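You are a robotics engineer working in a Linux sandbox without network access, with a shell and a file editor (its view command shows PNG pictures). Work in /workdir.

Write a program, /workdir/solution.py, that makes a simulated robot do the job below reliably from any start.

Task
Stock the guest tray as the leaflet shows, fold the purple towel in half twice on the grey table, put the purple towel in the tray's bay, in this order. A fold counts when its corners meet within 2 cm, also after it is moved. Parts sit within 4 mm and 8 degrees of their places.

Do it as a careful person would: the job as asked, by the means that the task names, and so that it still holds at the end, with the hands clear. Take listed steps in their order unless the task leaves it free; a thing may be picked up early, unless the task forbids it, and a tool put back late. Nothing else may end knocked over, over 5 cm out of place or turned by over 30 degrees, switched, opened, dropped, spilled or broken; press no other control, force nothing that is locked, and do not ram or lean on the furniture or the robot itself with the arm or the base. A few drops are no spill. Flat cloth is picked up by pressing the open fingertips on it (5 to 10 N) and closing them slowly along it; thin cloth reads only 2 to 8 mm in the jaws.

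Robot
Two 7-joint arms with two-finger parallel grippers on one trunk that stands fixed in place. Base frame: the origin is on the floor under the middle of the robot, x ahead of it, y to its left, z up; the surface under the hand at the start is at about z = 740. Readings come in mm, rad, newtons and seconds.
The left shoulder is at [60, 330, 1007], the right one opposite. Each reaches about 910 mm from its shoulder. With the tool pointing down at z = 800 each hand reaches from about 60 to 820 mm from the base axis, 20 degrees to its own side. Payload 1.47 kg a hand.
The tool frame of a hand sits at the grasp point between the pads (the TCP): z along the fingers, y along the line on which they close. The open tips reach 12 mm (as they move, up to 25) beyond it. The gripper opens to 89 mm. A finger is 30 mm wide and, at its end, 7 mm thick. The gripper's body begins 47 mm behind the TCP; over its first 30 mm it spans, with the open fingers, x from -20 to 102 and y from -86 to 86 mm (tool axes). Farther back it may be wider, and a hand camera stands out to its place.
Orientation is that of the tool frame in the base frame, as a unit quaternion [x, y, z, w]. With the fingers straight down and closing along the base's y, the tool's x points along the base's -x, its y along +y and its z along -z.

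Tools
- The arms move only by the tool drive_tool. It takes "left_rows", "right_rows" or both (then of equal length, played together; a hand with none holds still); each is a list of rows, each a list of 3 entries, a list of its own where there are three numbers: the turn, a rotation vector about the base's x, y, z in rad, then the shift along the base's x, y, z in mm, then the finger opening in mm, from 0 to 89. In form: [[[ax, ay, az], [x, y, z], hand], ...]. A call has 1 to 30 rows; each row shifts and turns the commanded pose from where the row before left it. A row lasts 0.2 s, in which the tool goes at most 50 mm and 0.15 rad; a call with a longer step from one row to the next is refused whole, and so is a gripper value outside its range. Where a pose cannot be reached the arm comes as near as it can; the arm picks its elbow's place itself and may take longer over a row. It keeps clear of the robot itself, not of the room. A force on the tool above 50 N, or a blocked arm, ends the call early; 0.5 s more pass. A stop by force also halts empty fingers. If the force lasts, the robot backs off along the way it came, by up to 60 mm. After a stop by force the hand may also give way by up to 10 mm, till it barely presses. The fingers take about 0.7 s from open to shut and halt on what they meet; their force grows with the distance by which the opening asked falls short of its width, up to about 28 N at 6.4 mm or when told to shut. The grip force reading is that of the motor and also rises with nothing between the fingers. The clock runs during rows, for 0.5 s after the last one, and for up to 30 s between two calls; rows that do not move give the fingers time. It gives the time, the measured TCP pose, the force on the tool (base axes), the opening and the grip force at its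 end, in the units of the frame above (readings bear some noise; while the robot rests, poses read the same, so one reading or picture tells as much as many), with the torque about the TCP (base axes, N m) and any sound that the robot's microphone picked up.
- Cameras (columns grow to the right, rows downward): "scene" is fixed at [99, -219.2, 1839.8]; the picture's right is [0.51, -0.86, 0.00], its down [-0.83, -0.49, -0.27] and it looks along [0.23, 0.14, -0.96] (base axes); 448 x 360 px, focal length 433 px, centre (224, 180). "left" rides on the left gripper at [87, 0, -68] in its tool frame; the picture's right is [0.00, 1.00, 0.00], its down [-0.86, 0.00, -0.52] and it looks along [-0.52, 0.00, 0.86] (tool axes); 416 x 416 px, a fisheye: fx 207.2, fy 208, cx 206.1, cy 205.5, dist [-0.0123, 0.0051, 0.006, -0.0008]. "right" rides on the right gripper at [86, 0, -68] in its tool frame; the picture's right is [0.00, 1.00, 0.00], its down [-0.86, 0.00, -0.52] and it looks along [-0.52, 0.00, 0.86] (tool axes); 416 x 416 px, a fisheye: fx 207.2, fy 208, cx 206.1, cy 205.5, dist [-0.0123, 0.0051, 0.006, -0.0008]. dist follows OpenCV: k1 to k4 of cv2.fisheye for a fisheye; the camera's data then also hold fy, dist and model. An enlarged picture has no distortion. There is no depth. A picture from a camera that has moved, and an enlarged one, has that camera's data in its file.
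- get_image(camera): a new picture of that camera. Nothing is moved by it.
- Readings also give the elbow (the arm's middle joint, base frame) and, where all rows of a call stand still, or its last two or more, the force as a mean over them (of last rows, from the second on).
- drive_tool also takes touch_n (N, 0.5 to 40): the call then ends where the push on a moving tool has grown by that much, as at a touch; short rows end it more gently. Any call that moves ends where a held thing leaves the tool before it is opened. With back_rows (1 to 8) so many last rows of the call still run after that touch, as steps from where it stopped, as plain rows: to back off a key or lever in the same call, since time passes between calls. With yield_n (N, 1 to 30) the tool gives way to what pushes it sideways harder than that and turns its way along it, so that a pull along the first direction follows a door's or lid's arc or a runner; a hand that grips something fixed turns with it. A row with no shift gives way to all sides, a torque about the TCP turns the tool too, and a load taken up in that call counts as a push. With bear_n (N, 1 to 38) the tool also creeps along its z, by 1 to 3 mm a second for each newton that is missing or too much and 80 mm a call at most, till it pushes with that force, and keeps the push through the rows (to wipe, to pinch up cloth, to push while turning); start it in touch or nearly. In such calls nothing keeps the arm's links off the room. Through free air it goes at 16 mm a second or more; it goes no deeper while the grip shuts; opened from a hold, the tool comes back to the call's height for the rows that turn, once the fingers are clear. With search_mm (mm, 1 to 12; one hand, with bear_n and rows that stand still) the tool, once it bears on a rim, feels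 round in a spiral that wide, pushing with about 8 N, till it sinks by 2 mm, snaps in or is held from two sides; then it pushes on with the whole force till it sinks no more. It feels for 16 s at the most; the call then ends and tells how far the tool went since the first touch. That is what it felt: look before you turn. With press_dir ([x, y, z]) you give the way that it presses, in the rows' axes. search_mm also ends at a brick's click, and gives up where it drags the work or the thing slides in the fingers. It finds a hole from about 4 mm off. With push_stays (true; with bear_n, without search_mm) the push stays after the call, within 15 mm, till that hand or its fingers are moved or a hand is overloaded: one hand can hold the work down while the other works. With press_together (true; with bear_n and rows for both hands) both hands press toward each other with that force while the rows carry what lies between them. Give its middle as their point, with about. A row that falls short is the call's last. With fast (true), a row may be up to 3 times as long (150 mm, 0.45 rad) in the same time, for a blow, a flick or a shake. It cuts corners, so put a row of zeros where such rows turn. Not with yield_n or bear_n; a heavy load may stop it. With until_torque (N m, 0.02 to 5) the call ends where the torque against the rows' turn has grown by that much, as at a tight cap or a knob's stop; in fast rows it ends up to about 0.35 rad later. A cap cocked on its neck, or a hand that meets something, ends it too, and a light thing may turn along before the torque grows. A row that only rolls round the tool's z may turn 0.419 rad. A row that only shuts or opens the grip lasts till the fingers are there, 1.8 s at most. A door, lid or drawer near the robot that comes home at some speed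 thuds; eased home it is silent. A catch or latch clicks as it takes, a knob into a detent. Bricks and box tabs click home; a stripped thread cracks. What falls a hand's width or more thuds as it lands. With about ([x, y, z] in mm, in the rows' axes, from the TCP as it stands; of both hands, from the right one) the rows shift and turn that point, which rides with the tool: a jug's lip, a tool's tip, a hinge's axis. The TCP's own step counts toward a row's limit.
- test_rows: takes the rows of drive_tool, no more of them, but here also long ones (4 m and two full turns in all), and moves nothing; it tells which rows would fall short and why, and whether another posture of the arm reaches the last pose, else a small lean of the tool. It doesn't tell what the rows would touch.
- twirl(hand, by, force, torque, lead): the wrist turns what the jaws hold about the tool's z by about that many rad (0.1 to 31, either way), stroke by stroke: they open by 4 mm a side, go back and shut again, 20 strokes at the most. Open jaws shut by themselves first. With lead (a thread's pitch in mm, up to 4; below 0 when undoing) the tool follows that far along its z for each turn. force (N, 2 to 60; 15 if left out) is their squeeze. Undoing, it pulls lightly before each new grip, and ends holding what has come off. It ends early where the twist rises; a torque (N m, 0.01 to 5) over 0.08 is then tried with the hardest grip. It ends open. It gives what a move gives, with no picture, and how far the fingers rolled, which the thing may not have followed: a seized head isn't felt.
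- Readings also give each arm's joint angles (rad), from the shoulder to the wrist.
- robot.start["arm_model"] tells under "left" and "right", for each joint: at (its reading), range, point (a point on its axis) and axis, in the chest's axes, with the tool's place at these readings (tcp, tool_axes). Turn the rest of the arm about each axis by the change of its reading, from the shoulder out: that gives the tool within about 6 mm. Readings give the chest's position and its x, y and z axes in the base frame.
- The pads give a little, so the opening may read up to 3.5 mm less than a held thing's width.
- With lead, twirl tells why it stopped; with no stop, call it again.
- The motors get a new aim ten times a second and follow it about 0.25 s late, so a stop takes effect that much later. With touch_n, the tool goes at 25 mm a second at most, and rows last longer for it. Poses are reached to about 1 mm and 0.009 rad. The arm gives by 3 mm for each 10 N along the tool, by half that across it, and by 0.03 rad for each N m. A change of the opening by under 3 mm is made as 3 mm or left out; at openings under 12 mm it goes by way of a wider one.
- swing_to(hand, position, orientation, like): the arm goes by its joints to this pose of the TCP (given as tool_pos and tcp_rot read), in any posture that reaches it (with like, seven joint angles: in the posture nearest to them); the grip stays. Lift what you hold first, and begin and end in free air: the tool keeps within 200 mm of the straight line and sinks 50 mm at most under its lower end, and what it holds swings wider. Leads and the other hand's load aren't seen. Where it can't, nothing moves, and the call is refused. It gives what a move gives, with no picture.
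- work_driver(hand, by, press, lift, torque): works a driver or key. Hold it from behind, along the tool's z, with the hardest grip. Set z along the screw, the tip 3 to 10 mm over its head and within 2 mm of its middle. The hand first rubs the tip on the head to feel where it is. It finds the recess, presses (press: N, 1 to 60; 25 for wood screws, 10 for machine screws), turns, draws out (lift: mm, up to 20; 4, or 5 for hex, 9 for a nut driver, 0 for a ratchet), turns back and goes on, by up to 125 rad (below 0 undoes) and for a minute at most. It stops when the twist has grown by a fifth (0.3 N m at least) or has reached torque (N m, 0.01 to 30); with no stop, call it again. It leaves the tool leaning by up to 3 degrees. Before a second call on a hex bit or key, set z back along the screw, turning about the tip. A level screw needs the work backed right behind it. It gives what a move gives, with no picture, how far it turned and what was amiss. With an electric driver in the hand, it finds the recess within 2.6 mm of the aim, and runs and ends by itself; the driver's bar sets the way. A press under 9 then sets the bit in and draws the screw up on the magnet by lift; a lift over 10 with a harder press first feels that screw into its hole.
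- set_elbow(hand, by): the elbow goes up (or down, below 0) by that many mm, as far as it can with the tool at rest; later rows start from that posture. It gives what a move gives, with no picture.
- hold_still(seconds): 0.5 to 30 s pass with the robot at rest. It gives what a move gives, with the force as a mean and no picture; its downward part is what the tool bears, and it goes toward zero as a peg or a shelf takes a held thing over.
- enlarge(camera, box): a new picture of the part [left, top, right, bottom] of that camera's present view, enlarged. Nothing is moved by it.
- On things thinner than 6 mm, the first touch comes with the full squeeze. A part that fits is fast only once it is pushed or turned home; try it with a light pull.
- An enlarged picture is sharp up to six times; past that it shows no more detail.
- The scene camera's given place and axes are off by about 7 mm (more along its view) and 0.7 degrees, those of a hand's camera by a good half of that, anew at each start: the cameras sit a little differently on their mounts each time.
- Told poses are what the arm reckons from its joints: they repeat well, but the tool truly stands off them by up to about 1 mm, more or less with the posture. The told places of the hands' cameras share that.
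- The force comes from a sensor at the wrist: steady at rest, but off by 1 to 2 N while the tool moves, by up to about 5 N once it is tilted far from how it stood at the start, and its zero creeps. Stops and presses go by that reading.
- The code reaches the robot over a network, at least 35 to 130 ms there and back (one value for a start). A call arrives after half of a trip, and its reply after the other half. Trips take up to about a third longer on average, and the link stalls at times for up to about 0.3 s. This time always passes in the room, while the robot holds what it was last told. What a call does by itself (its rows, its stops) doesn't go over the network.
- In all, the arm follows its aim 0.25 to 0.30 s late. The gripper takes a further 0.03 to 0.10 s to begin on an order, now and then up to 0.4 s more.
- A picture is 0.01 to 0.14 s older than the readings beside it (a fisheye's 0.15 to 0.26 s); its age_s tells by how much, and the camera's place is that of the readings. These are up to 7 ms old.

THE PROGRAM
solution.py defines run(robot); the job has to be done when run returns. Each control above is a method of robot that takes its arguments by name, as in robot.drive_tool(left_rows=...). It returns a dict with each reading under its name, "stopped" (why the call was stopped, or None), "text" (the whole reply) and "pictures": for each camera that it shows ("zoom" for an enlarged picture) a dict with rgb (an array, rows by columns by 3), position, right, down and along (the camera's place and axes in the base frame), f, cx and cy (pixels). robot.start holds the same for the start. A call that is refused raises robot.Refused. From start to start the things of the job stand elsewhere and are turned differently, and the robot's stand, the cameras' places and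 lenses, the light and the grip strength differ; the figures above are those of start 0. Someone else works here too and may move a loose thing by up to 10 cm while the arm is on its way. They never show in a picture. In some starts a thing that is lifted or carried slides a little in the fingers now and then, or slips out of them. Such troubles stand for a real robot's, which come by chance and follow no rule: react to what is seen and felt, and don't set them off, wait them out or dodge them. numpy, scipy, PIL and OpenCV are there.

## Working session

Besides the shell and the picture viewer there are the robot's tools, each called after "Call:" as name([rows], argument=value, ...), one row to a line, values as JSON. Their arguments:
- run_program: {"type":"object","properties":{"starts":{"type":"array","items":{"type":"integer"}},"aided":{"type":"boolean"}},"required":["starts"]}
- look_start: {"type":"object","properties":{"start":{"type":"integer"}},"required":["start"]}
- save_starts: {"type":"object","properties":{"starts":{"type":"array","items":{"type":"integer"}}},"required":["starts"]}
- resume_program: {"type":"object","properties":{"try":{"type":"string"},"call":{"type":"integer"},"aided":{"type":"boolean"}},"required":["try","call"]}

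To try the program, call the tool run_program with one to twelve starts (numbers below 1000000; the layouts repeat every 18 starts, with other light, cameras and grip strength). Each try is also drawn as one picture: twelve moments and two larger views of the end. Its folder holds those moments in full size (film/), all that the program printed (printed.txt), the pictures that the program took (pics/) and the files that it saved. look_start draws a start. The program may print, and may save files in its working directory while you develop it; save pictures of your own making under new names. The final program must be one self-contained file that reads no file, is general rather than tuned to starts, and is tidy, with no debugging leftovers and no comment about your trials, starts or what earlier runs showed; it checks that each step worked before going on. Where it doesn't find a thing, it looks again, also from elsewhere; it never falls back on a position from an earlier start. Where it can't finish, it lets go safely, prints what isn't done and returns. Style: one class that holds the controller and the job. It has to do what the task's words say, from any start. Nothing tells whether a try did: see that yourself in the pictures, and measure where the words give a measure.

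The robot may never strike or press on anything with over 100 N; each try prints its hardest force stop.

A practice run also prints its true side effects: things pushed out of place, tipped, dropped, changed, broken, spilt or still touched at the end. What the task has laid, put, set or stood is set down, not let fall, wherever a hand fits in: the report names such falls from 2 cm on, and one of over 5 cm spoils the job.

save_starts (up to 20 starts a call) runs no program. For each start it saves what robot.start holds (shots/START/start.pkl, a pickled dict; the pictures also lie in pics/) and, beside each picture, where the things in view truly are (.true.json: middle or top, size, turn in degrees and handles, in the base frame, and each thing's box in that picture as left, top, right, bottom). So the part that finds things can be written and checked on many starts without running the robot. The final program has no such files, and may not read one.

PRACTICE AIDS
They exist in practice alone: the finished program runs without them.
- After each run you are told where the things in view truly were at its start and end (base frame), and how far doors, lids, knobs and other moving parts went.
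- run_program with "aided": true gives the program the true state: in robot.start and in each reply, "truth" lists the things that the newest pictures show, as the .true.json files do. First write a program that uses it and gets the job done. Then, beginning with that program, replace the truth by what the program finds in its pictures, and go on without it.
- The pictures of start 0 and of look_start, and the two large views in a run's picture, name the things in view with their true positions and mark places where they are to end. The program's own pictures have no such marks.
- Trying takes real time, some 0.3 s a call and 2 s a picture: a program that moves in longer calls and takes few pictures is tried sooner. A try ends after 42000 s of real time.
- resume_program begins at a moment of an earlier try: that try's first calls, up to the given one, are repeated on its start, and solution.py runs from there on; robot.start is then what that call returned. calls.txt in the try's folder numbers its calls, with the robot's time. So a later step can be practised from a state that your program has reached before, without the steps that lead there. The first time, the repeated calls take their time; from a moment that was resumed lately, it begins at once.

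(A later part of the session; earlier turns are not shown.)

```bash
cd /workdir && cat src/c_*.py src/d_find.py
```

```text
# ------------------------------------------------------------------------------------------ vision

# How far the shift and the turn of a free thing, and of one that rests level, may be from a guess.
FREE_DOUBT = (9, 9, 5, 0.1, 0.1, 0.3)
LEVEL_DOUBT = (9, 9, 0.01, 1e-4, 1e-4, 0.3)
# How far edges are looked for, round by round, when the guess is a close one.
SHORT_REACHES = (3, 2, 1.2, 1)


def eye_pose(view):
    return view.tool @ view.camera.correction @ view.mount


def project(view, points):
    """Pixel places of points; those behind the camera land far outside the picture."""
    x, y, z = np.moveaxis(inward(eye_pose(view), points), -1, 0)
    if view.fisheye is None:
        scale = 1 / np.maximum(z, 1e-3)
    else:
        off = np.hypot(x, y) + 1e-9
        angle = np.minimum(np.arctan2(off, z), 1.6)
        square, (k1, k2, k3, k4) = angle * angle, view.fisheye
        scale = angle * (1 + square * (k1 + square * (k2 + square * (k3 + square * k4)))) / off
    return np.stack([x * scale, y * scale], -1) * view.focal + view.centre


def sample(image, pixels):
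    places = np.clip(pixels - 0.5, -9, 999).astype(np.float32)
    return cv2.remap(image, places, None, cv2.INTER_LINEAR)


def make_view(picture, camera, tool, opening):
    """A picture with its camera, in Lab colours, and the part of it that shows the room."""
    axes = Rotation.from_matrix(np.array([picture[name] for name in ("right", "down", "along")]).T).as_matrix()
    view = SimpleNamespace(mount=inverse(tool) @ frame(picture["position"], axes), camera=camera, tool=tool,
                           focal=np.array([picture["f"], picture.get("fy", picture["f"])]),
                           centre=np.array([picture["cx"], picture["cy"]]),
                           fisheye=np.array(picture["dist"]) if picture.get("model") else None)
    rgb = cv2.GaussianBlur(np.asarray(picture["rgb"], np.float32), (0, 0), 0.7)
    rows, columns = np.indices(rgb.shape[:2])
    room = np.ones(rgb.shape[:2], np.uint8)
    if view.fisheye is not None:
        room[np.hypot(columns - view.centre[0], rows - view.centre[1]) > 1.07 * view.focal[0]] = 0
        room[rows > view.centre[1] + 0.6 * view.focal[1]] = 0
    for solid in (block((-60, 38), (-52, 52), (-48, -46)), *gripper_blocks(opening)[4:]):
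        corners = solid[:3] + box_corners(solid[3:6] + 1)
        pixels = np.clip(project(view, outward(tool, corners)), -9999, 9999)
        cv2.fillConvexPoly(room, cv2.convexHull(pixels.astype(np.int32)), 0)
    view.room = cv2.erode(room, np.ones((5, 5), np.uint8), borderValue=0).astype(np.float32)
    if camera.grey is None:
        camera.grey = table_grey(view, rgb)
    view.rgb = rgb * (0.55 / camera.grey)
    view.lab = cv2.cvtColor(np.clip(view.rgb * 0.75, 0, 1), cv2.COLOR_RGB2Lab)
    view.exposed = ((view.lab[..., 0] > 5) & (rgb.max(2) < 240)).astype(np.float32)
    view.colours = {}
    return view


def table_grey(view, rgb):
    """The colour of the grey table in a wide picture: the commonest of its pale colours."""
    ground = ground_grid(eye_pose(view)[:2, 3], 260, 5, TABLE)
    pixels = project(view, ground)
    colours = sample(rgb, pixels)[sample(view.room, pixels) > 0.5]
    pale = colours[(np.ptp(colours, axis=1) < 0.27 * colours.max(1)) & (colours.max(1) > 60)]
    pale = pale[pale.sum(1) >= np.percentile(pale.sum(1), 35)]
    return np.median(pale, 0).astype(np.float32)


def ground_grid(middle, reach, cell, z):
    """A level grid of points; x grows with the column and y with the row."""
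    x, y = np.meshgrid(*(at + np.arange(-far, far + cell / 2, cell) for at, far in zip(middle, np.ones(2) * reach)))
    return np.stack([x, y, np.full_like(x, z, float)], -1)


def outline(shape, eye):
    """Points and directions of the edges that a shape shows to an eye in its own frame."""
    loops = [line for line in shape.lines if eye[2] > line[0, 2] + 5 or not shape.hulls]
    for hull in shape.hulls:
        rays = hull - eye
        ahead = unit(rays.mean(0))
        right = unit(np.cross(ahead, [0.31, 0.55, 0.13]))
        flat = rays @ np.c_[right, np.cross(ahead, right)] / np.maximum(rays @ ahead, 1)[:, None]
        loops.append(hull[cv2.convexHull(flat.astype(np.float32), returnPoints=False)[:, 0]])
    points, directions = zip(*(along(loop, shape.spacing) for loop in loops))
    return np.concatenate(points), np.concatenate(directions)


def in_sight(view, points, thing, others):
    """Which points on a thing are hidden neither by the gripper, nor by itself or others."""
    seen = sample(view.room, project(view, points)[None])[0] > 0.5
    eye = eye_pose(view)[:3, 3]
    rays = points[:, None] + unit(eye - points)[:, None] * np.r_[2.5, 5, 8:130:7][:, None]
    for other in [thing] + [other for other in others if other is not thing]:
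        local = inward(other.pose, rays[seen])
        near = (np.abs(local) < other.shape.half + 3).all(-1)
        hidden = np.zeros(near.shape, bool)
        hidden[near] = distance(other.shape.blocks, local[near]) < (-0.7 if other is thing else other.shape.halo)
        seen[seen] = ~hidden.any(1)
    return seen


def match_edges(view, thing, others, reach):
    """For each visible point of a thing's outline, the likeliest edge within reach in a picture.

    Gives the points, the growth of their image offset per mm, that offset and the edge's clearness.
    """
    points, directions = outline(thing.shape, inward(thing.pose, eye_pose(view)[:3, 3]))
    points, directions = outward(thing.pose, points), directions @ thing.pose[:3, :3].T
    seen = in_sight(view, points, thing, others)
    if seen.sum() < 8:
        return None
    points, directions = points[seen], directions[seen]
    pixels = project(view, points)
    slopes = project(view, points[:, None] + np.eye(3)) - pixels[:, None]
    tangents = unit(np.einsum("ni,nij->nj", directions, slopes))
    normals = tangents[:, ::-1] * [-1, 1]
    growth = np.einsum("nij,nj->ni", slopes, normals)
    span = max(2.0, reach * np.median(np.linalg.norm(growth, axis=1)))
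    steps = np.arange(-np.ceil(span) - 2, np.ceil(span) + 3)
    strips = [sample(view.lab, (pixels + side * tangents)[:, None] + normals[:, None] * steps[:, None])
              for side in (-1.5, 0, 1.5)]
    across = np.linalg.norm(np.gradient(sum(strips) / 3, axis=1), axis=2)
    lengthwise = np.linalg.norm(strips[2] - strips[0], axis=2) / 3
    before, middle, after = across[:, :-2], across[:, 1:-1], across[:, 2:]
    strength = np.maximum(middle - 1.5 * lengthwise[:, 1:-1], 0) ** 2
    clearness = strength / (strength + 0.8 ** 2) * ((middle >= before) & (middle > after))
    best = np.argmax(clearness * middle ** 0.3 * np.exp(-2 * (steps[1:-1] / span) ** 2), axis=1)
    before, middle, after, clearness = (v[np.arange(len(best)), best] for v in (before, middle, after, clearness))
    offset = steps[1:-1][best] + np.clip((after - before) / (2 * (2 * middle - before - after) + 1e-6), -1, 1)
    return points, growth, offset, clearness


def fit(things, views, others=(), reaches=(5, 3, 2, 1.2, 1), doubt=FREE_DOUBT, axes=np.eye(3), camera=None):
    """Move things until their outlines lie on the edges in the views, and rate each by its support.

    doubt tells how far shift and turn, in the given axes, may depart from the first guess. With a
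    camera, the place of that camera on its hand is found too.
    """
    size = 6 * len(things) + 6
    stiffness = np.diag(1 / np.r_[np.tile(doubt, len(things)), np.ones(6)] ** 2)
    frames = np.kron(np.eye(size // 3), axes)
    stiffness = frames @ stiffness @ frames.T
    if camera:
        stiffness[-6:, -6:] = camera.stiffness
    gone = np.zeros(size)
    for reach in reaches:
        equations, offsets, weights, spans = [], [], [], []
        for index, thing in enumerate(things):
            support = count = 0
            for view in views:
                matches = match_edges(view, thing, others, reach)
                if matches is None:
                    continue
                points, growth, offset, clearness = matches
                scale = np.linalg.norm(growth, axis=1)
                noise = np.hypot(0.4, 0.2 * scale)
                rows = np.zeros((len(points), size))
                rows[:, 6 * index:6 * index + 6] = np.c_[growth, np.cross(points - thing.pose[:3, 3], growth)]
                if view.camera is camera:
                    local = growth @ view.tool[:3, :3]
                    rows[:, -6:] = -np.c_[local, np.cross(inward(view.tool, points), local)]
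                equations.append(rows / noise[:, None])
                offsets.append(offset / noise)
                weights.append(clearness / 6)
                spans.append(np.maximum(1, reach * scale / noise / 3))
                support += np.sum(clearness * np.exp(-(offset / noise / 2.5) ** 2))
                count += len(points)
            thing.support, thing.seen = support / (count + 15), count
        if not equations:
            return None
        equations, offsets, weights, spans = map(np.concatenate, (equations, offsets, weights, spans))
        step = np.zeros(size)
        for tighten in (2, 1, 1, 1):
            weighted = equations.T * (weights / (1 + ((equations @ step - offsets) / spans / tighten) ** 2))
            firmness = weighted @ equations + stiffness
            step = np.linalg.solve(firmness, weighted @ offsets - stiffness @ gone)
        gone += step
        for thing, move in zip(things, step.reshape(-1, 6)):
            thing.pose = frame(thing.pose[:3, 3] + move[:3], turn(move[3:]) @ thing.pose[:3, :3])
        if camera:
            camera.correction = frame(step[-6:-3], turn(step[-3:])) @ camera.correction
    return firmness[-6:, -6:]


def calibrate_on_fingers(views):
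    """Find a camera's place from its open fingers, which alone stay dark in all its wide pictures."""
    view = SimpleNamespace(**vars(views[0]))
    camera = view.camera
    lightness = np.minimum(np.max([each.lab[..., 0] for each in views], 0), 30)
    view.lab, view.room = np.dstack([lightness] * 3), np.ones_like(view.room)
    fingers = make_thing("fingers", view.tool)
    camera.stiffness = np.diag(1 / np.array([6, 4, 6, 0.002, 0.002, 0.003]) ** 2)
    firmness = fit([fingers], [view], reaches=(14, 10, 7, 5, 3, 2, 1), doubt=[1e-4] * 3 + [1e-6] * 3, camera=camera)
    if fingers.support > 0.35:
        camera.stiffness = 4 * firmness
    else:
        camera.correction = np.eye(4)


def colour_map(view, name):
    """How much each pixel has the colour of a thing, from 0 to 1."""
    if name not in view.colours:
        hue, tolerance, saturation = COLOURS[name]
        light, a, b = np.moveaxis(view.lab, -1, 0)
        off = np.abs(wrap(np.arctan2(b, a) - np.radians(hue))) / np.radians(tolerance)
        vivid = np.hypot(a, b) / (light + 16) / saturation
        share = np.clip(2.5 - 2 * off, 0, 1) * np.clip(5 * vivid - 4.5, 0, 1) * (light > 4)
        view.colours[name] = share.astype(np.float32)
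    return view.colours[name]


def mosaic(views, name, ground):
    """How much the points of a grid have the colour of a thing, as a mean over views."""
    total, count = 0, 0.2
    for view in views:
        pixels = project(view, ground)
        room = sample(view.room, pixels)
        total, count = total + room * sample(colour_map(view, name), pixels), count + room
    return total / count


def peaks(scores, count, apart):
    """Layer, row and column of the best few separate maxima in a stack of score maps."""
    best, found = scores.max(0), []
    for _ in range(count):
        row, column = np.unravel_index(best.argmax(), best.shape)
        found.append((scores[:, row, column].argmax(), row, column))
        best[max(row - apart, 0):row + apart + 1, max(column - apart, 0):column + apart + 1] = -9
    return found


def spectra(stencils, shape):
    """Fourier transforms that slide centred stencils over a map of some shape."""
    half = stencils.shape[1] // 2
    padded = np.zeros((len(stencils), *(fft.next_fast_len(side + half + 1) for side in shape)), np.complex64)
    padded[:, :2 * half + 1, :2 * half + 1] = stencils
    return fft.fft2(np.roll(padded, (-half, -half), (1, 2))).conj()


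def slide(transforms, field):
    spectrum = fft.fft2(field.astype(np.complex64), transforms.shape[1:])
    return np.array([fft.ifft2(spectrum * each)[:len(field), :field.shape[1]].real for each in transforms])


def outline_scores(points, directions, views, ground, yaws):
    """How well a level outline, at each yaw and place of a grid, meets edges that run its way."""
    cell = ground[0, 1, 0] - ground[0, 0, 0]
    size = int(np.linalg.norm(points[:, :2], axis=1).max() / cell) + 2
    stencils = np.zeros((len(yaws), 2 * size + 1, 2 * size + 1), np.complex64)
    for stencil, spin in zip(stencils, np.exp(1j * yaws)):
        places = (points[:, 0] + 1j * points[:, 1]) * spin / cell + size * (1 + 1j)
        normals = 1j * (directions[:, 0] + 1j * directions[:, 1]) * spin
        np.add.at(stencil, (np.rint(places.imag).astype(int), np.rint(places.real).astype(int)), normals ** 2)
    transforms = spectra(stencils / len(points), ground.shape[:2])
    scores, cover = np.zeros((len(yaws), *ground.shape[:2]), np.float32), 0.7
    for view in views:
        pixels = project(view, ground)
        weight = sample(view.room, pixels) * np.clip(2.2 * unit(eye_pose(view)[:3, 3] - ground)[..., 2] - 0.9, 0, 1)
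        down, across = np.gradient(sample(view.lab, pixels), axis=(0, 1))
        field = ((across + 1j * down) ** 2).sum(2)
        field = ndimage.gaussian_filter(field / (np.abs(field) + 1.2 ** 2) * weight, 0.7)
        for score, match in zip(scores, slide(transforms, field)):
            score += 0.25 * match + 0.75 * cv2.dilate(match, np.ones((5, 5), np.uint8))
        cover = cover + ndimage.uniform_filter(weight, size)
    return scores / cover.astype(np.float32)


def beside(thing, points, margin):
    """Which points lie off the ground that a level thing covers."""
    return (np.abs(inward(thing.pose, points)) > thing.shape.half + margin)[..., :2].any(-1)


def outline_guesses(name, views, zone, others):
    """Level poses within a zone at which a flat thing's outline shows."""
    shape = SHAPES[name]
    points, directions = outline(shape, np.array([0, 0, 5000.0]))
    top = 5 if name == "soap" else points[:, 2].max()
    middle = (points.max(0) + points.min(0)) * [0.5, 0.5, 0] + UP * top
    large = name in ("tray", "board")
    yaws = np.radians(np.arange(0, 360 if name == "tray" else 180, 3 if large else 6))
    ground = ground_grid(*zone, 3 if large else 2, TABLE + top)
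    if not large:
        heights = ground_height(ground.reshape(-1, 3), others).reshape(ground.shape[:2])
        ground[..., 2] += shape.half[2] + np.maximum(heights - TABLE, 7)
    scores = outline_scores(points - middle, directions, views, ground, yaws)
    if name in COLOURS:
        scores *= 0.2 + ndimage.uniform_filter(mosaic(views, name, ground), int(shape.half[1] / 2))
    for thing in others:
        if thing.name == "leaflet":
            scores *= inward(thing.pose, ground)[..., 0] < -12
        elif thing.name == "tray" and large:
            scores *= beside(thing, ground, 10)
    return [frame(ground[row, column], turn(UP * yaws[layer])) @ frame(-middle)
            for layer, row, column in peaks(scores, 3, 10)]


def colour_guesses(name, views, zone):
    """Standing and lying poses within a zone that would fill a round thing with its colour."""
    radius = SHAPES[name].half[0]
    standing = np.mean([mosaic(views, name, ground_grid(*zone, 2, TABLE + z)) for z in (25, 45, 65, 85)], 0)
    ground = ground_grid(*zone, 2, TABLE + 4 + radius)
    flat = mosaic(views, name, ground)
    guesses = [frame([*ground[row, column, :2], TABLE + 48])
               for _, row, column in peaks(cv2.GaussianBlur(standing, (0, 0), radius / 4)[None], 2, 12)
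               if standing[row, column] > 0.25]
    yaws = np.radians(np.arange(0, 180, 7.5))
    stencils = np.array([(np.abs(ground_grid((0, 0), 50, 2, 0) @ turn(UP * yaw)) < [41, radius, 1]).all(2)
                         for yaw in yaws])
    scores = slide(spectra(stencils / stencils.sum((1, 2), keepdims=True), flat.shape), flat)
    for layer, row, column in peaks(scores, 2, 25):
        if scores[layer, row, column] > 0.3:
            guesses += [frame(ground[row, column], turn(UP * yaws[layer]) @ turn([0, way * np.pi / 2, 0]))
                        for way in (-1, 1)]
    return guesses


def colour_share(thing, colour, views, others):
    """The share of a thing's visible outside that has a colour, glare and deep shade left aside."""
    hits = count = 0
    for view in views:
        points, _ = outline(thing.shape, inward(thing.pose, eye_pose(view)[:3, 3]))
        points = outward(thing.pose, points)
        points = points[in_sight(view, points, thing, others)]
        if len(points):
            inside = project(view, 0.75 * points + 0.25 * thing.pose[:3, 3])[None]
            hits += sample(colour_map(view, colour) * view.exposed, inside).sum()
            count += sample(view.exposed, inside).sum()
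    return (hits + 2) / (count + 5)


def rating(thing, views, others):
    """How well a fitted thing agrees with the views; above SURE it is taken to be there."""
    share = colour_share(thing, thing.name, views, others) if thing.name in COLOURS else 1
    if thing.name == "dish":
        share = 1 - colour_share(thing, "board", views, others)
    return thing.support * min(1, share / 0.6)


def refit(name, pose, views, others, reaches=(7, 5, 3, 2, 1.2), **options):
    """A thing fitted to the views from a first guess, with its rating."""
    thing, others = make_thing(name, pose), [other for other in others if other.name != name]
    options.setdefault("doubt", FREE_DOUBT if name in PARTS else LEVEL_DOUBT)
    fit([thing], views, others, reaches, **options)
    thing.rating = rating(thing, views, others)
    return thing


def refit_expected(name, pose, views, others, departures, **options):
    """Like refit, for a part that is expected close to a pose but may have made one of some departures."""
    expected = refit(name, pose, views, others, SHORT_REACHES, **options)
    departed = best_of(refit(name, departure @ pose, views, others, **options) for departure in departures)
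    return departed if departed.rating > 1.12 * expected.rating else expected


def refit_held(name, pose, views, others, tool):
    """Like refit, for a part in the jaws, which may have slid down or tipped between them but can't have risen."""
    options = dict(doubt=(5, 0.6, 5, 0.02, 0.2, 0.02), axes=tool[:3, :3])
    slides = [tool @ frame(UP * down, turn([0, pitch, 0])) @ inverse(tool)
              for down, pitch in ((0, 0), (7, 0), (3, 0.2), (3, -0.2))]
    thing = refit_expected(name, pose, views, others, slides, **options)
    across, _, down = (thing.pose - pose)[:3, 3] @ tool[:3, :3]
    if name in FLAT and (down < -3 or abs(across) > 7):
        return refit(name, pose, views, others, SHORT_REACHES, **options)
    return thing


def ground_height(points, things):
    """The height of the table, with the board, towel or tray on it, under each of some points."""
    heights = np.full(len(points), TABLE)
    for ground in (thing for thing in things if thing.name in GROUNDS):
        blocks = ground.shape.blocks
        over = (np.abs(inward(ground.pose, points)[:, None] - blocks[:, :3]) < blocks[:, 3:6])[..., :2].all(2)
        heights += (over * (blocks[:, 2] + blocks[:, 5])).max(1)
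    return heights


def levelled(name, pose, others):
    """The nearest pose in which a part rests level on the ground under its middle, or in its seat."""
    axis, half = pose[:3, 2], SHAPES[name].half
    standing = abs(axis[2]) > 0.7
    rotation = turn(arc_between(axis, UP * np.sign(axis[2]) if standing else unit(axis * [1, 1, 0]))) @ pose[:3, :3]
    height = ground_height(pose[None, :3, 3], others)[0] + (half[2] if standing else half[0] - 3 * (name == "mug"))
    for tray in (thing for thing in others if thing.name == "tray" and name in FLAT):
        if np.linalg.norm((inward(tray.pose, pose[:3, 3]) - SEATS[name])[:2]) < 7:
            height = TABLE + SEATS[name][2]
    return frame([*pose[:2, 3], height], rotation)


def refit_resting(name, pose, views, others):
    """Like refit, but a part is tried both level and leaning, as it does over the board's edge."""
    tries = [refit(name, pose, views, others)]
    level = levelled(name, tries[0].pose, others)
    if name in FLAT:
        tries += [refit(name, level @ frame(rotation=turn(lean)), views, others)
                  for lean in ([0.22, 0, 0], [-0.22, 0, 0], [0, 0.22, 0], [0, -0.22, 0])]
    best = best_of(tries)
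    resting = refit(name, level, views, others, doubt=LEVEL_DOUBT)
    if resting.rating > 0.88 * best.rating:
        return resting
    points = outward(best.pose, surface_points(best.shape.blocks, 8))
    sunk = (ground_height(points, [other for other in others if other.name != "tray"]) - points[:, 2]).max()
    best.pose = shifted(best.pose, UP * np.clip(sunk - 1, 0, 4))
    return best


def best_of(things):
    return max(things, key=lambda thing: thing.rating)


def find(name, views, zone, others, hints=()):
    """A thing as found within a zone (middle and reach) or at one of some likely poses; see its rating."""
    if name in ROUND:
        guesses = [levelled(name, guess, others) for guess in colour_guesses(name, views, zone)]
    else:
        guesses = outline_guesses(name, views, zone, others)
    found = [refit(name, guess, views, others) for guess in guesses] or [make_thing(name, frame([*zone[0], TABLE]))]
    best = refit_resting(name, best_of(found).pose, views, others) if name in PARTS else best_of(found)
    return best_of([best, *(refit(name, hint, views, others) for hint in hints)])


def find_seats(tray, views):
    """Where the leaflet puts each part, in the tray's frame; a bottle goes into the ring of its colour."""
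    def agreement(rings):
        return sum(mosaic(views, name, outward(tray.pose, circle(18, 25, *ring))[None]).mean()
                   for name, ring in zip(BOTTLES, rings))
    rings = max(permutations(RINGS), key=agreement)
    places = {**SEATS, **{name: (*ring, 48) for name, ring in zip(BOTTLES, rings)}}
    return {name: frame(place) for name, place in places.items()}


def find_leaflet(views, tray):
    """The leaflet, from where its cream and brown paper begins behind the other things."""
    ground, yaws = ground_grid((660, -100), (140, 520), 4, TABLE + 2), np.radians(np.arange(-20, 21, 2.0))
    paper = np.maximum(mosaic(views, "cream", ground), mosaic(views, "board", ground)) * beside(tray, ground, 30)
    x, y, _ = np.moveaxis(np.array([ground_grid((0, 0), 272, 4, 0) @ turn(UP * yaw) for yaw in yaws]), -1, 0)
    stencils = 2.0 * ((x > 2) & (x < 40) & (np.abs(y) < 210)) - ((np.abs(x) < 40) & (np.abs(y) < 250))
    layer, row, column = peaks(slide(spectra(stencils, paper.shape), paper), 1, 1)[0]
    return make_thing("leaflet", frame([*ground[row, column, :2], TABLE], turn(UP * yaws[layer])))


def find_walls(views):
    """The walls beside the table, from where its grey gives way to cream on the left."""
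    ground, surplus = ground_grid((500, 580), (160, 180), 4, TABLE), 0
    for view in views:
        pixels = project(view, ground)
        surplus = surplus + (sample(view.room, pixels) * (sample(colour_map(view, "cream"), pixels) - 0.6)).sum(1)
    return make_thing("walls", frame([500, ground[np.cumsum(surplus).argmin(), 0, 1], TABLE]))


def find_brink(views):
    """The x of the table's near edge, where the dark floor gives way to it."""
    ground = ground_grid((260, -100), (120, 400), 2, TABLE)
    total, count = 0, 0.1
    for view in views:
        pixels = project(view, ground)
        room = sample(view.room, pixels)
        total, count = total + room * sample(view.lab[..., 0], pixels), count + room
    light = np.median(total / count, 0)
    rise = np.diff(light[:-10]).argmax()
    return ground[0, rise + (light[rise:] > 0.9 * light[rise + 8]).argmax(), 0]


def find_towel(views, height, yaw=None):
    """The towel with its size and corners (near left, near right, far right, far left), or None."""
    ground = ground_grid((450, -100), (300, 600), 2, TABLE + height)
    purple = cv2.morphologyEx((mosaic(views, "towel", ground) > 0.5).astype(np.uint8), cv2.MORPH_OPEN, np.ones((3, 3)))
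    joined = cv2.morphologyEx(purple, cv2.MORPH_CLOSE, np.ones((23, 23)))
    borders, _ = cv2.findContours(joined, cv2.RETR_EXTERNAL, cv2.CHAIN_APPROX_NONE)
    border = max(borders, key=cv2.contourArea, default=None)
    if border is None or cv2.contourArea(border) < 800:
        return None
    points = ground[border[:, 0, 1], border[:, 0, 0]]
    yaw = wrap(4 * np.radians(cv2.minAreaRect(border)[2])) / 4 if yaw is None else yaw
    axes = frame(rotation=turn(UP * yaw))
    local, corners = inward(axes, points), []
    for diagonal in np.array([[-1, 1, 0], [-1, -1, 0], [1, -1, 0], [1, 1, 0]]):
        corner = local[(local @ diagonal).argmax()].copy()
        inside = (corner - local) * diagonal
        for axis in (0, 1):
            edge = (inside[:, axis] < 12) & (np.abs(inside[:, 1 - axis] - 32) < 20)
            corner[axis] = local[edge, axis].mean() if edge.any() else corner[axis]
        corners.append(corner - 1.5 * diagonal)
    corners = outward(axes, corners)
    ahead = corners[2] + corners[3] - corners[0] - corners[1]
    towel = make_thing("towel", frame([*corners.mean(0)[:2], TABLE], turn(UP * heading(ahead))))
    towel.corners, towel.border = corners, points
    towel.size = np.ptp(inward(towel.pose, points), axis=0)[:2] - 4
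    towel.rating = 4 * cv2.contourArea(border) / np.prod(towel.size + 4)
    return towel


def towel_misfit(towel, views, height):
    """How long a stretch shows ground just inside the towel's known border, or purple just outside it."""
    diagonals = np.sign(inward(towel.pose, towel.corners))[:, :2] @ towel.pose[:3, :2].T
    inner, outer = (along(towel.corners * [1, 1, 0] + margin * diagonals, 4)[0] + UP * TABLE for margin in (-12, 12))
    stretch = 0
    for view in views:
        bare, purple = view.room * (colour_map(view, "towel") < 0.3), view.room * (colour_map(view, "towel") > 0.7)
        stretch += 4 * sample(bare, project(view, inner + UP * height / 3)[None]).sum()
        stretch += 4 * sample(purple, project(view, outer + [[UP * 0], [UP * height]])).min(0).sum()
    return stretch
```

```bash
cd /workdir && cat src/d_plan.py src/e_cloth.py
```

```text
# ---------------------------------------------------------------------------------------- planning

SHOULDERS = {"left": np.array([60.0, 330, 1007]), "right": np.array([60.0, -330, 1007])}
# Where the tools wait and where they look over the table from, and which way their cameras stand out.
PARKING = {"left": (300, 480, 60), "right": (340, -540, 0)}
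SURVEY = {"left": ((400, 330, -90), (363, 400, 0), (363, 230, 0), (363, 60, 0), (400, 140, 90), (400, 350, 90)),
          "right": ((440, -150, 90), (430, -340, 90), (400, -400, 0), (430, -480, -90), (430, -300, -90),
                    (450, -100, -90))}
PARTS_ZONE = ((410, 240), (230, 400))
TRAY_ZONE = ((430, -400), (260, 340))
TABLE_ZONE = ((430, -20), (260, 660))
# How far below its top a flat part is gripped.
GRIP_DEPTH = {"dish": 10, "rack": 7, "soap": 16}
# How much poorer the hold is on a flat part's ends than on its long sides.
END_GRIP_COST = {"dish": 9, "rack": 5, "soap": 1.5}
# The height above the table that the fingertips keep over the rim round a flat part's seat.
TIP_FLOOR = {"dish": 26, "rack": 38.5, "soap": 38.5}
# How far a part may be from its seat, sideways, in height and in angle.
PLAY = {name: np.array([3.2, 4, 0.11] if name in ("rack", "soap") else [4.5, 4.5, 0.12]) for name in PARTS}
# How much more is allowed before a part that has been put right is handled again.
LENIENCE = 1.35
# Where a part that meets the rim of its seat is tried, along the closing line and across it.
NUDGES = ((0, 0, 0), (1.9, 0, 0), (-1.9, 0, 0), (0, 1.9, 0), (0, -1.9, 0))
# The height above which nothing stands but the leaflet.
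CLEAR = TABLE + 108


def pointing_down(position, camera_heading, lean=(0, 0, 0)):
    return frame(position, turn(lean) @ turn(UP * camera_heading) @ np.diag([1.0, -1, -1]))


def backed(pose, by):
    return pose @ frame(UP * -by)


def bearing(hand, position):
    return heading(position - SHOULDERS[hand])


def posture(hand, pose):
    """A tool's lean, and its swivel, which is 0 when the camera points away from the shoulder."""
    lean = arc_between(-UP, pose[:3, 2])
    return lean, wrap(heading(turn(-lean) @ pose[:3, 0]) - bearing(hand, pose[:3, 3]))


def wrist_offset(hand, pose):
    """Where the wrist stands from the shoulder, seen from above."""
    return (backed(pose, 250)[:3, 3] - SHOULDERS[hand])[:2]


def handy_joints(hand, pose):
    """Joint angles near the best posture for a tool pose; the left elbow leans inward, away from the wall."""
    aim, swivel = bearing(hand, pose[:3, 3]), posture(hand, pose)[1]
    stretch = np.clip((np.linalg.norm(wrist_offset(hand, pose)) - 360) / 200, -0.5 * (hand == "left"), 1.3)
    if hand == "right":
        return np.array([aim - 0.4, 1.2 * stretch - 0.4, 0.4, 2.3 - 0.9 * stretch, 0.15 - 0.6 * stretch, 1.2, -swivel])
    forward, sideways = 0.75 * stretch - 0.25, 0.7
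    roll = np.arctan2(sideways, -forward)
    return np.array([-aim - roll, -np.hypot(forward, sideways), roll, 2.3 - 0.9 * stretch, sideways, 1.2, swivel])


def solve_joints(model, chest, pose, angles):
    """The joint angles, close to some first ones, that bring an arm's tool to a pose."""
    for _ in range(12):
        link, points, axes = chest, [], []
        for point, axis, angle in zip(model["point"], unit(model["axis"]), angles - model["at"]):
            points.append(outward(link, point))
            axes.append(link[:3, :3] @ axis)
            link = link @ frame(point, turn(axis * angle)) @ inverse(frame(point))
        tool = link @ frame(model["tcp"], np.transpose(model["tool_axes"]))
        slopes = np.c_[np.cross(axes, tool[:3, 3] - points) / 1000, axes].T
        step = np.linalg.pinv(slopes, 0.01) @ np.r_[(pose - tool)[:3, 3] / 1000, turn_between(tool, pose)]
        angles = angles + step / max(1, np.abs(step).max() / 0.4)
    return np.clip(angles, *np.transpose(model["range"]))


def glide(hand, start, end, count):
    """Poses on a straight line, turning the way round that the wrist allows."""
    (lean, swivel), (last_lean, last_swivel) = posture(hand, start), posture(hand, end)
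    poses = []
    for share in np.linspace(0, 1, count + 1)[1:]:
        position = start[:3, 3] + share * (end - start)[:3, 3]
        poses.append(pointing_down(position, bearing(hand, position) + swivel + share * (last_swivel - swivel),
                                   lean + share * (last_lean - lean)))
    return poses


def strain(hand, pose):
    """How awkward a tool pose is for an arm; infinite if it is out of reach, or would turn an elbow to the wall."""
    lean, swivel = posture(hand, pose)
    wrist = wrist_offset(hand, pose)
    reach, tilt = np.linalg.norm(wrist), np.linalg.norm(lean)
    nearest, most_tilt, twist = (238, 0.65, swivel - 0.45) if hand == "left" else (0, 1.3, swivel)
    if max(abs(swivel), abs(twist)) > 2.75 or not nearest < reach < 690 or tilt > most_tilt:
        return np.inf
    leaning_in = max(0, pose[:2, 2] @ wrist / reach)
    return ((twist / 2.4) ** 4 + tilt + 3 * tilt ** 2 + max(0, (reach - 620) / 50, (265 - reach) / 15) ** 2
            + leaning_in * max(0, 450 - reach) / 25)


@lru_cache(None)
def gripper_points(opening):
    blocks = gripper_blocks(opening)
    tips = list(product(range(-12, 13, 4), (-opening / 2 - 4, opening / 2 + 4), [fingertip(opening)]))
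    return np.concatenate([surface_points(blocks[:4], 36), surface_points(blocks[4:], 16), tips])


def forearm_points(pose):
    """How far to either side the forearm may bulge out above a tool."""
    return backed(pose, 250)[:3, 3] + [[0, 125, 50], [0, -125, 50]]


def gaps(points, things):
    """The distance from each point to the nearest thing, as far as it is under 50 mm."""
    nearest = np.full(len(points), 50.0)
    for thing in things:
        local = inward(thing.pose, points)
        near = (np.abs(local) < thing.shape.half + 50).all(1)
        nearest[near] = np.minimum(nearest[near], distance(thing.shape.blocks, local[near]))
    return nearest


def crowding(pose, opening, things):
    """How little room the gripper has at a pose; infinite if it would touch something."""
    local = gripper_points(round(opening))
    points, allowance = outward(pose, local), 5 * (local[:, 2] < -20)
    if gaps(forearm_points(pose), things).min() < 0:
        return np.inf
    floor = np.minimum(points[:, 2] - TABLE, gaps(points, [thing for thing in things if thing.name in GROUNDS]))
    side = (gaps(points, [thing for thing in things if thing.name not in GROUNDS]) - allowance / 2).min()
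    if (floor - allowance).min() < 1 or side < 1.5:
        return np.inf
    return 4 * max(0, 1 - side / 14) ** 2


def grip(point, closing, down, pitch, width, depth):
    """A tool pose, pitched about its closing line, whose fingers shut on a width and reach past a point."""
    approach = turn(closing * pitch) @ down
    reach = (depth - 15 * abs(np.sin(pitch))) / np.cos(pitch)
    rotation = np.c_[np.cross(closing, approach), closing, approach]
    return frame(point + approach * (reach - fingertip(width)), rotation)


def grips(thing):
    """Ways to take a part as it lies: the tool's pose, the width met, the most room round it and a cost."""
    pose, half, found = thing.pose, thing.shape.half, []
    if thing.name in FLAT:
        top = outward(pose, UP * half[2])
        pitches = (0, 0.2, -0.2, 0.4, -0.4)
        for axis, way, aside, pitch, share in product((1, 0), (1, -1), (0, 9, -9), pitches, (1, 0.7)):
            width, depth = 2 * half[axis], share * GRIP_DEPTH[thing.name]
            if share == 1 or abs(pitch) < 0.3:
                take = grip(top + aside * pose[:3, 1 - axis], way * pose[:3, axis], -pose[:3, 2], pitch, width, depth)
                cost = 0.08 * abs(aside) + 8 * abs(pitch) + 8 * (1 - share) + END_GRIP_COST[thing.name] * (axis == 0)
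                found.append((take, width, 89 - width, cost))
        if thing.name == "rack":
            found += [(grip(top, way * pose[:3, 0], -pose[:3, 2], 0, 30, 4), 30, 3.5, 9) for way in (1, -1)]
    elif pose[2, 2] > 0.7:
        point, width = outward(pose, UP * (26 if thing.name == "mug" else 14)), 2 * half[0]
        for yaw, pitch in product(np.radians(np.arange(0, 360, 15)), (0, 0.4, -0.4)):
            closing = unit(np.cross(pose[:3, 2], turn(UP * yaw)[0]))
            found.append((grip(point, closing, -pose[:3, 2], pitch, width, 11 + 12 * abs(pitch)), width, 16, 0))
    else:
        point, width = outward(pose, UP * 8), 2 * half[0]
        for pitch, way, roll in product((-0.35, 0, 0.35, 0.6, 0.8, 1.0), (1, -1), (0, 0.3, -0.3)):
            down = turn(pose[:3, 2] * roll) @ -UP
            closing, depth = way * unit(np.cross(pose[:3, 2], down)), min(half[0] - 3.5, 20) - 20 * abs(roll)
            found.append((grip(point, closing, down, way * pitch, width, depth), width, 16, 25 * abs(roll)))
    return found


def turns_of(name, pose, alike=True):
    """A pose turned about its upright; if alike, only as the part's symmetry makes it look the same."""
    step = 180 if alike and name in FLAT else 15
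    return [pose @ frame(rotation=turn(UP * yaw)) for yaw in np.radians(np.arange(0, 360, step))]


def nearest_turn(name, goal, pose):
    """Of the poses that a part's symmetry makes the same as a goal, the one nearest to a pose."""
    if name in FLAT:
        return min(turns_of(name, goal), key=lambda each: np.linalg.norm(turn_between(pose, each)))
    return frame(goal[:3, 3], turn(arc_between(pose[:3, 2], goal[:3, 2])) @ pose[:3, :3])


def misfit(name, pose, goal):
    """How far a part is from a goal, sideways, in height and in angle, its symmetry set aside."""
    error = (pose - goal)[:3, 3]
    angle = np.linalg.norm(turn_between(pose, nearest_turn(name, goal, pose)))
    return np.array([np.hypot(*error[:2]), abs(error[2]), angle])


def free_spots(thing, things, shunned):
    """A few standing poses for a part on clear ground that both hands reach, the best first.

    shunned gives poses to stay away from, each with a distance.
    """
    name, half = thing.name, thing.shape.half
    lying = name in ROUND and thing.pose[2, 2] < 0.7
    under = circle(np.hypot(half[0], half[2 if lying else 1]) + 7, TABLE + 15)
    standing = [other for other in things if other.name not in ("board", "towel")]
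    # The towel keeps a lying bottle from rolling, but is a poor floor for a standing one.
    on_towel = -3 if lying else 1 if name in FLAT else 3
    rated, spots = [], []
    for x, y in product(range(330, 511, 15), range(-150, 261, 15)):
        heights = ground_height(under + [x, y, 0], things) - TABLE
        room = gaps(under + [x, y, 0], standing).min()
        reach = max(np.hypot(x - shoulder[0], y - shoulder[1]) for shoulder in SHOULDERS.values())
        if np.ptp(heights) < (5 if name in FLAT else 1) and heights.max() < 10 and room > 7 and reach < 660:
            cost = (np.ptp(heights) / 2 + (heights.max() == 4) * on_towel + (50 - room) / 10
                    + np.hypot(x - 410, y - 40) / 120)
            rated.append((cost, (x, y, TABLE + heights.max() + half[2])))
    for _, place in sorted(rated):
        if len(spots) < 4 and all(np.linalg.norm(pose[:3, 3] - place) > apart for pose, apart in shunned):
            spots.append(frame(place))
            shunned = [*shunned, (spots[-1], 50)]
    return spots


def placings(plan, place, others, direct):
    """Ways to set down in its seat, or at a free spot, what a hand holds as planned, the best first.

    A round part that is held too squarely to be stood up is laid down again, its top toward the right arm.
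    """
    options, goals, extra = [], turns_of(plan.name, place, direct), 0 if direct else 4
    if direct and plan.name in FLAT:
        others = [other for other in others if other.name not in FLAT]
    lay = not direct and plan.name in ROUND and plan.hold[2, 2] > (-0.7 if plan.hand == "left" else -0.3)
    if lay:
        lying = levelled(plan.name, frame(place[:3, 3], pointing_down(UP, 0)[:3, :3] @ plan.hold[:3, :3]), others)
        goals, extra = [frame(lying[:3, 3], goal[:3, :3] @ lying[:3, :3]) for goal in goals], 14
    for goal in sorted(goals, key=lambda goal: strain(plan.hand, goal @ inverse(plan.hold)))[:16]:
        put = goal @ inverse(plan.hold)
        cost = strain(plan.hand, put) + 0.15 * abs(posture(plan.hand, put)[1] - posture(plan.hand, plan.take)[1])
        if np.isfinite(cost):
            cost += crowding(shifted(put, UP * 3), plan.width + plan.slack / 2, others)
        if np.isfinite(cost):
            cost += plan.cost + extra + 2 * lay * goal[:3, 2] @ unit((goal[:3, 3] - SHOULDERS["right"]) * [1, 1, 0])
            options.append(SimpleNamespace(**{**vars(plan), "cost": cost, "goal": goal, "put": put, "direct": direct}))
    return sorted(options, key=lambda option: option.cost)


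def takings(hand, thing, others, failed):
    """Ways for a hand to take a part, the best first; tool poses that have failed before count against theirs."""
    options, grounds = [], [other for other in others if other.name in GROUNDS]
    for take, width, room, cost in grips(thing):
        cost += strain(hand, take)
        if np.isfinite(cost):
            cost, slack = min((cost + crowding(take, width + slack, others) + (16 - slack) / 6, slack)
                              for slack in {min(16, room), min(10, room)})
        if np.isfinite(cost) and np.isfinite(crowding(shifted(take, UP), width, grounds)):
            cost += 3 * sum(close_to(take, each, 20) for each in failed)
            options.append(SimpleNamespace(name=thing.name, hand=hand, cost=cost, take=take, width=width, slack=slack,
                                           hold=inverse(take) @ thing.pose))
    return sorted(options, key=lambda option: option.cost)


def raised(pose, plan=None, spare=0):
    """A tool pose, lifted if need be until the gripper and what it holds pass over everything."""
    points = gripper_points(50)
    if plan:
        points = np.r_[points, outward(plan.hold, box_corners(SHAPES[plan.name].half))]
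    return shifted(pose, UP * max(0, CLEAR + spare - outward(pose, points)[:, 2].min()))


def route(hand, start, end, plan=None):
    """Poses that lead up, across and down from one pose to another."""
    across = glide(hand, raised(start, plan), raised(end, plan), 5)
    return [raised(pose, plan) for pose in (start, *across)] + [end]


# The room that the hands need between the flat towel and other things.
TOWEL_ROOM = {"board": 12, "tray": 30, "leaflet": 30}
# By the towel's number of layers: how high it may lie.
THICKNESS = {1: 9, 2: 17, 4: 32}
# The least width that the jaws read when they hold all its layers.
HELD = {1: 2.2, 2: 6.4, 4: 8.8}
# Where the folds take hold, ahead and to the left of the corner that moves, and where they lay that hold, from the
# corner that it is to meet. The far edge is laid a little to the left, as it takes the shorter way round next time.
NEAR_FOLD = {"left": ((-35, -25, 0), (43, -18.5, 0)), "right": ((-35, 25, 0), (39, 40, 0))}
LEFT_FOLD = ((75, 50, 0), (77.5, -43.5, 0))
FOLDED_SIZE = (173, 130)
# The folded towel is scooped up along its diagonal, at this offset from where its four corners meet.
DIAGONAL = np.array([0.8, -0.6, 0])
SCOOP = np.array([54.0, -38, 0])
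SCOOP_OPENING = 79
CARRYING_LEAN = 0.2
# How far along the diagonal and how high the fingertips go, to lift it without dragging and to lay it flat again.
LIFTING = ((16, 27), (34, 55), (44, 150))
LAYING = ((120, 170), (105, 140), (63, 82), (22, 44), (0, 32))


def towel_lack(pose, things, brink):
    """How much room the flat towel lacks at a pose: for the fingers, the cameras and the bent left arm."""
    length, width, _ = 2 * SHAPES["towel"].half
    edges = outward(pose, along(rim(length, width, 4), 20)[0])
    cameras = outward(pose, ground_grid((0, 0), (length / 2 - 13, width / 2 + 87), 20, 70).reshape(-1, 3))
    reach = np.linalg.norm((outward(pose, [[43 - length / 2, width / 2 - 15, 0]]) - SHOULDERS["left"])[:, :2], axis=1)
    lacks = [brink + 2 - edges[:, 0], 5 - gaps(cameras, things), 312 - reach]
    lacks += [TOWEL_ROOM.get(thing.name, 30) - gaps(edges, [thing]) for thing in things]
    return np.linalg.norm(np.maximum(np.concatenate(lacks), 0), 4)


def towel_spot(towel, things, brink):
    """Where the flat towel should lie to be folded, or None if it lies well enough."""
    sides = [thing for thing in things if thing.name != "leaflet"]
    spot = min((frame((brink + 6 + towel.shape.half[0], y, TABLE)) for y in range(-300, 300, 4)),
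               key=lambda pose: towel_lack(pose, sides, brink) + abs((pose - towel.pose)[1, 3]) / 40)
    return spot if towel_lack(towel.pose, things, brink) > towel_lack(spot, things, brink) + 7 else None


def room_spot(towel, tool, opening, things, brink):
    """Where the folded towel should lie for the right hand to have room at a pose on it, or None if it has."""
    gripper = outward(tool, gripper_points(opening))
    tips = gripper[gripper[:, 2] < TABLE + 12]
    edges = outward(towel.pose, along(rim(SHAPES["towel"].half[0], towel.size[1], 4), 20)[0])

    def lack(shift):
        lacks = [9 - gaps(gripper + shift, things), 3 - gaps(edges + shift, things),
                 brink + 8 - (tips + shift)[:, 0], brink - (edges + shift)[:, 0]]
        return np.concatenate(lacks).max()

    def cost(shift):
        far = max(np.linalg.norm((towel.corners[0] + shift - SHOULDERS["right"])[:2]) - 600, 0)
        return max(lack(shift), 0) + max(lack(0.8 * shift), 0) / 2 + np.linalg.norm(shift) / 25 + far / 8

    best = min((turn(UP * angle) @ [length, 0, 0]
                for angle, length in product(np.radians(np.arange(-105, 106, 15)), range(20, 151, 15))), key=cost)
    return shifted(towel.pose, best) if lack(np.zeros(3)) > max(lack(best), 0) + 3 else None


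def pinching(tip, direction, side, lean, opening=0):
    """The tool pose that has a fingertip at a point, the other finger being behind it along a direction.

    The fingers lean into that direction, and the camera stands out to its left (side 1) or right (-1).
    """
    tool = pointing_down(tip, heading(direction) + side * np.pi / 2, np.cross(direction, UP) * lean)
    return shifted(backed(tool, fingertip(opening)), -opening / 2 * (direction * np.cos(lean) + UP * np.sin(lean)))


def closing(opening):
    """Openings that shut the jaws slowly."""
    return [*np.arange(11.4, opening - 3, 3.4)[::-1], 0, 0]


def at_height(point, height):
    return np.array([*point[:2], TABLE + height])


def laying(tray, side, way):
    """Tool poses that trail the hanging towel into the bay, along it one way or the other, and their direction."""
    goal = tray @ frame(BAY, turn(UP * (way * np.pi / 2 + 0.07)))
    last, direction = outward(goal, SCOOP + [-79, 65, 0]), goal[:3, :3] @ DIAGONAL
    path = [pinching(last + direction * out + UP * up, direction, side, CARRYING_LEAN, 14) for out, up in LAYING]
    return path, direction
```

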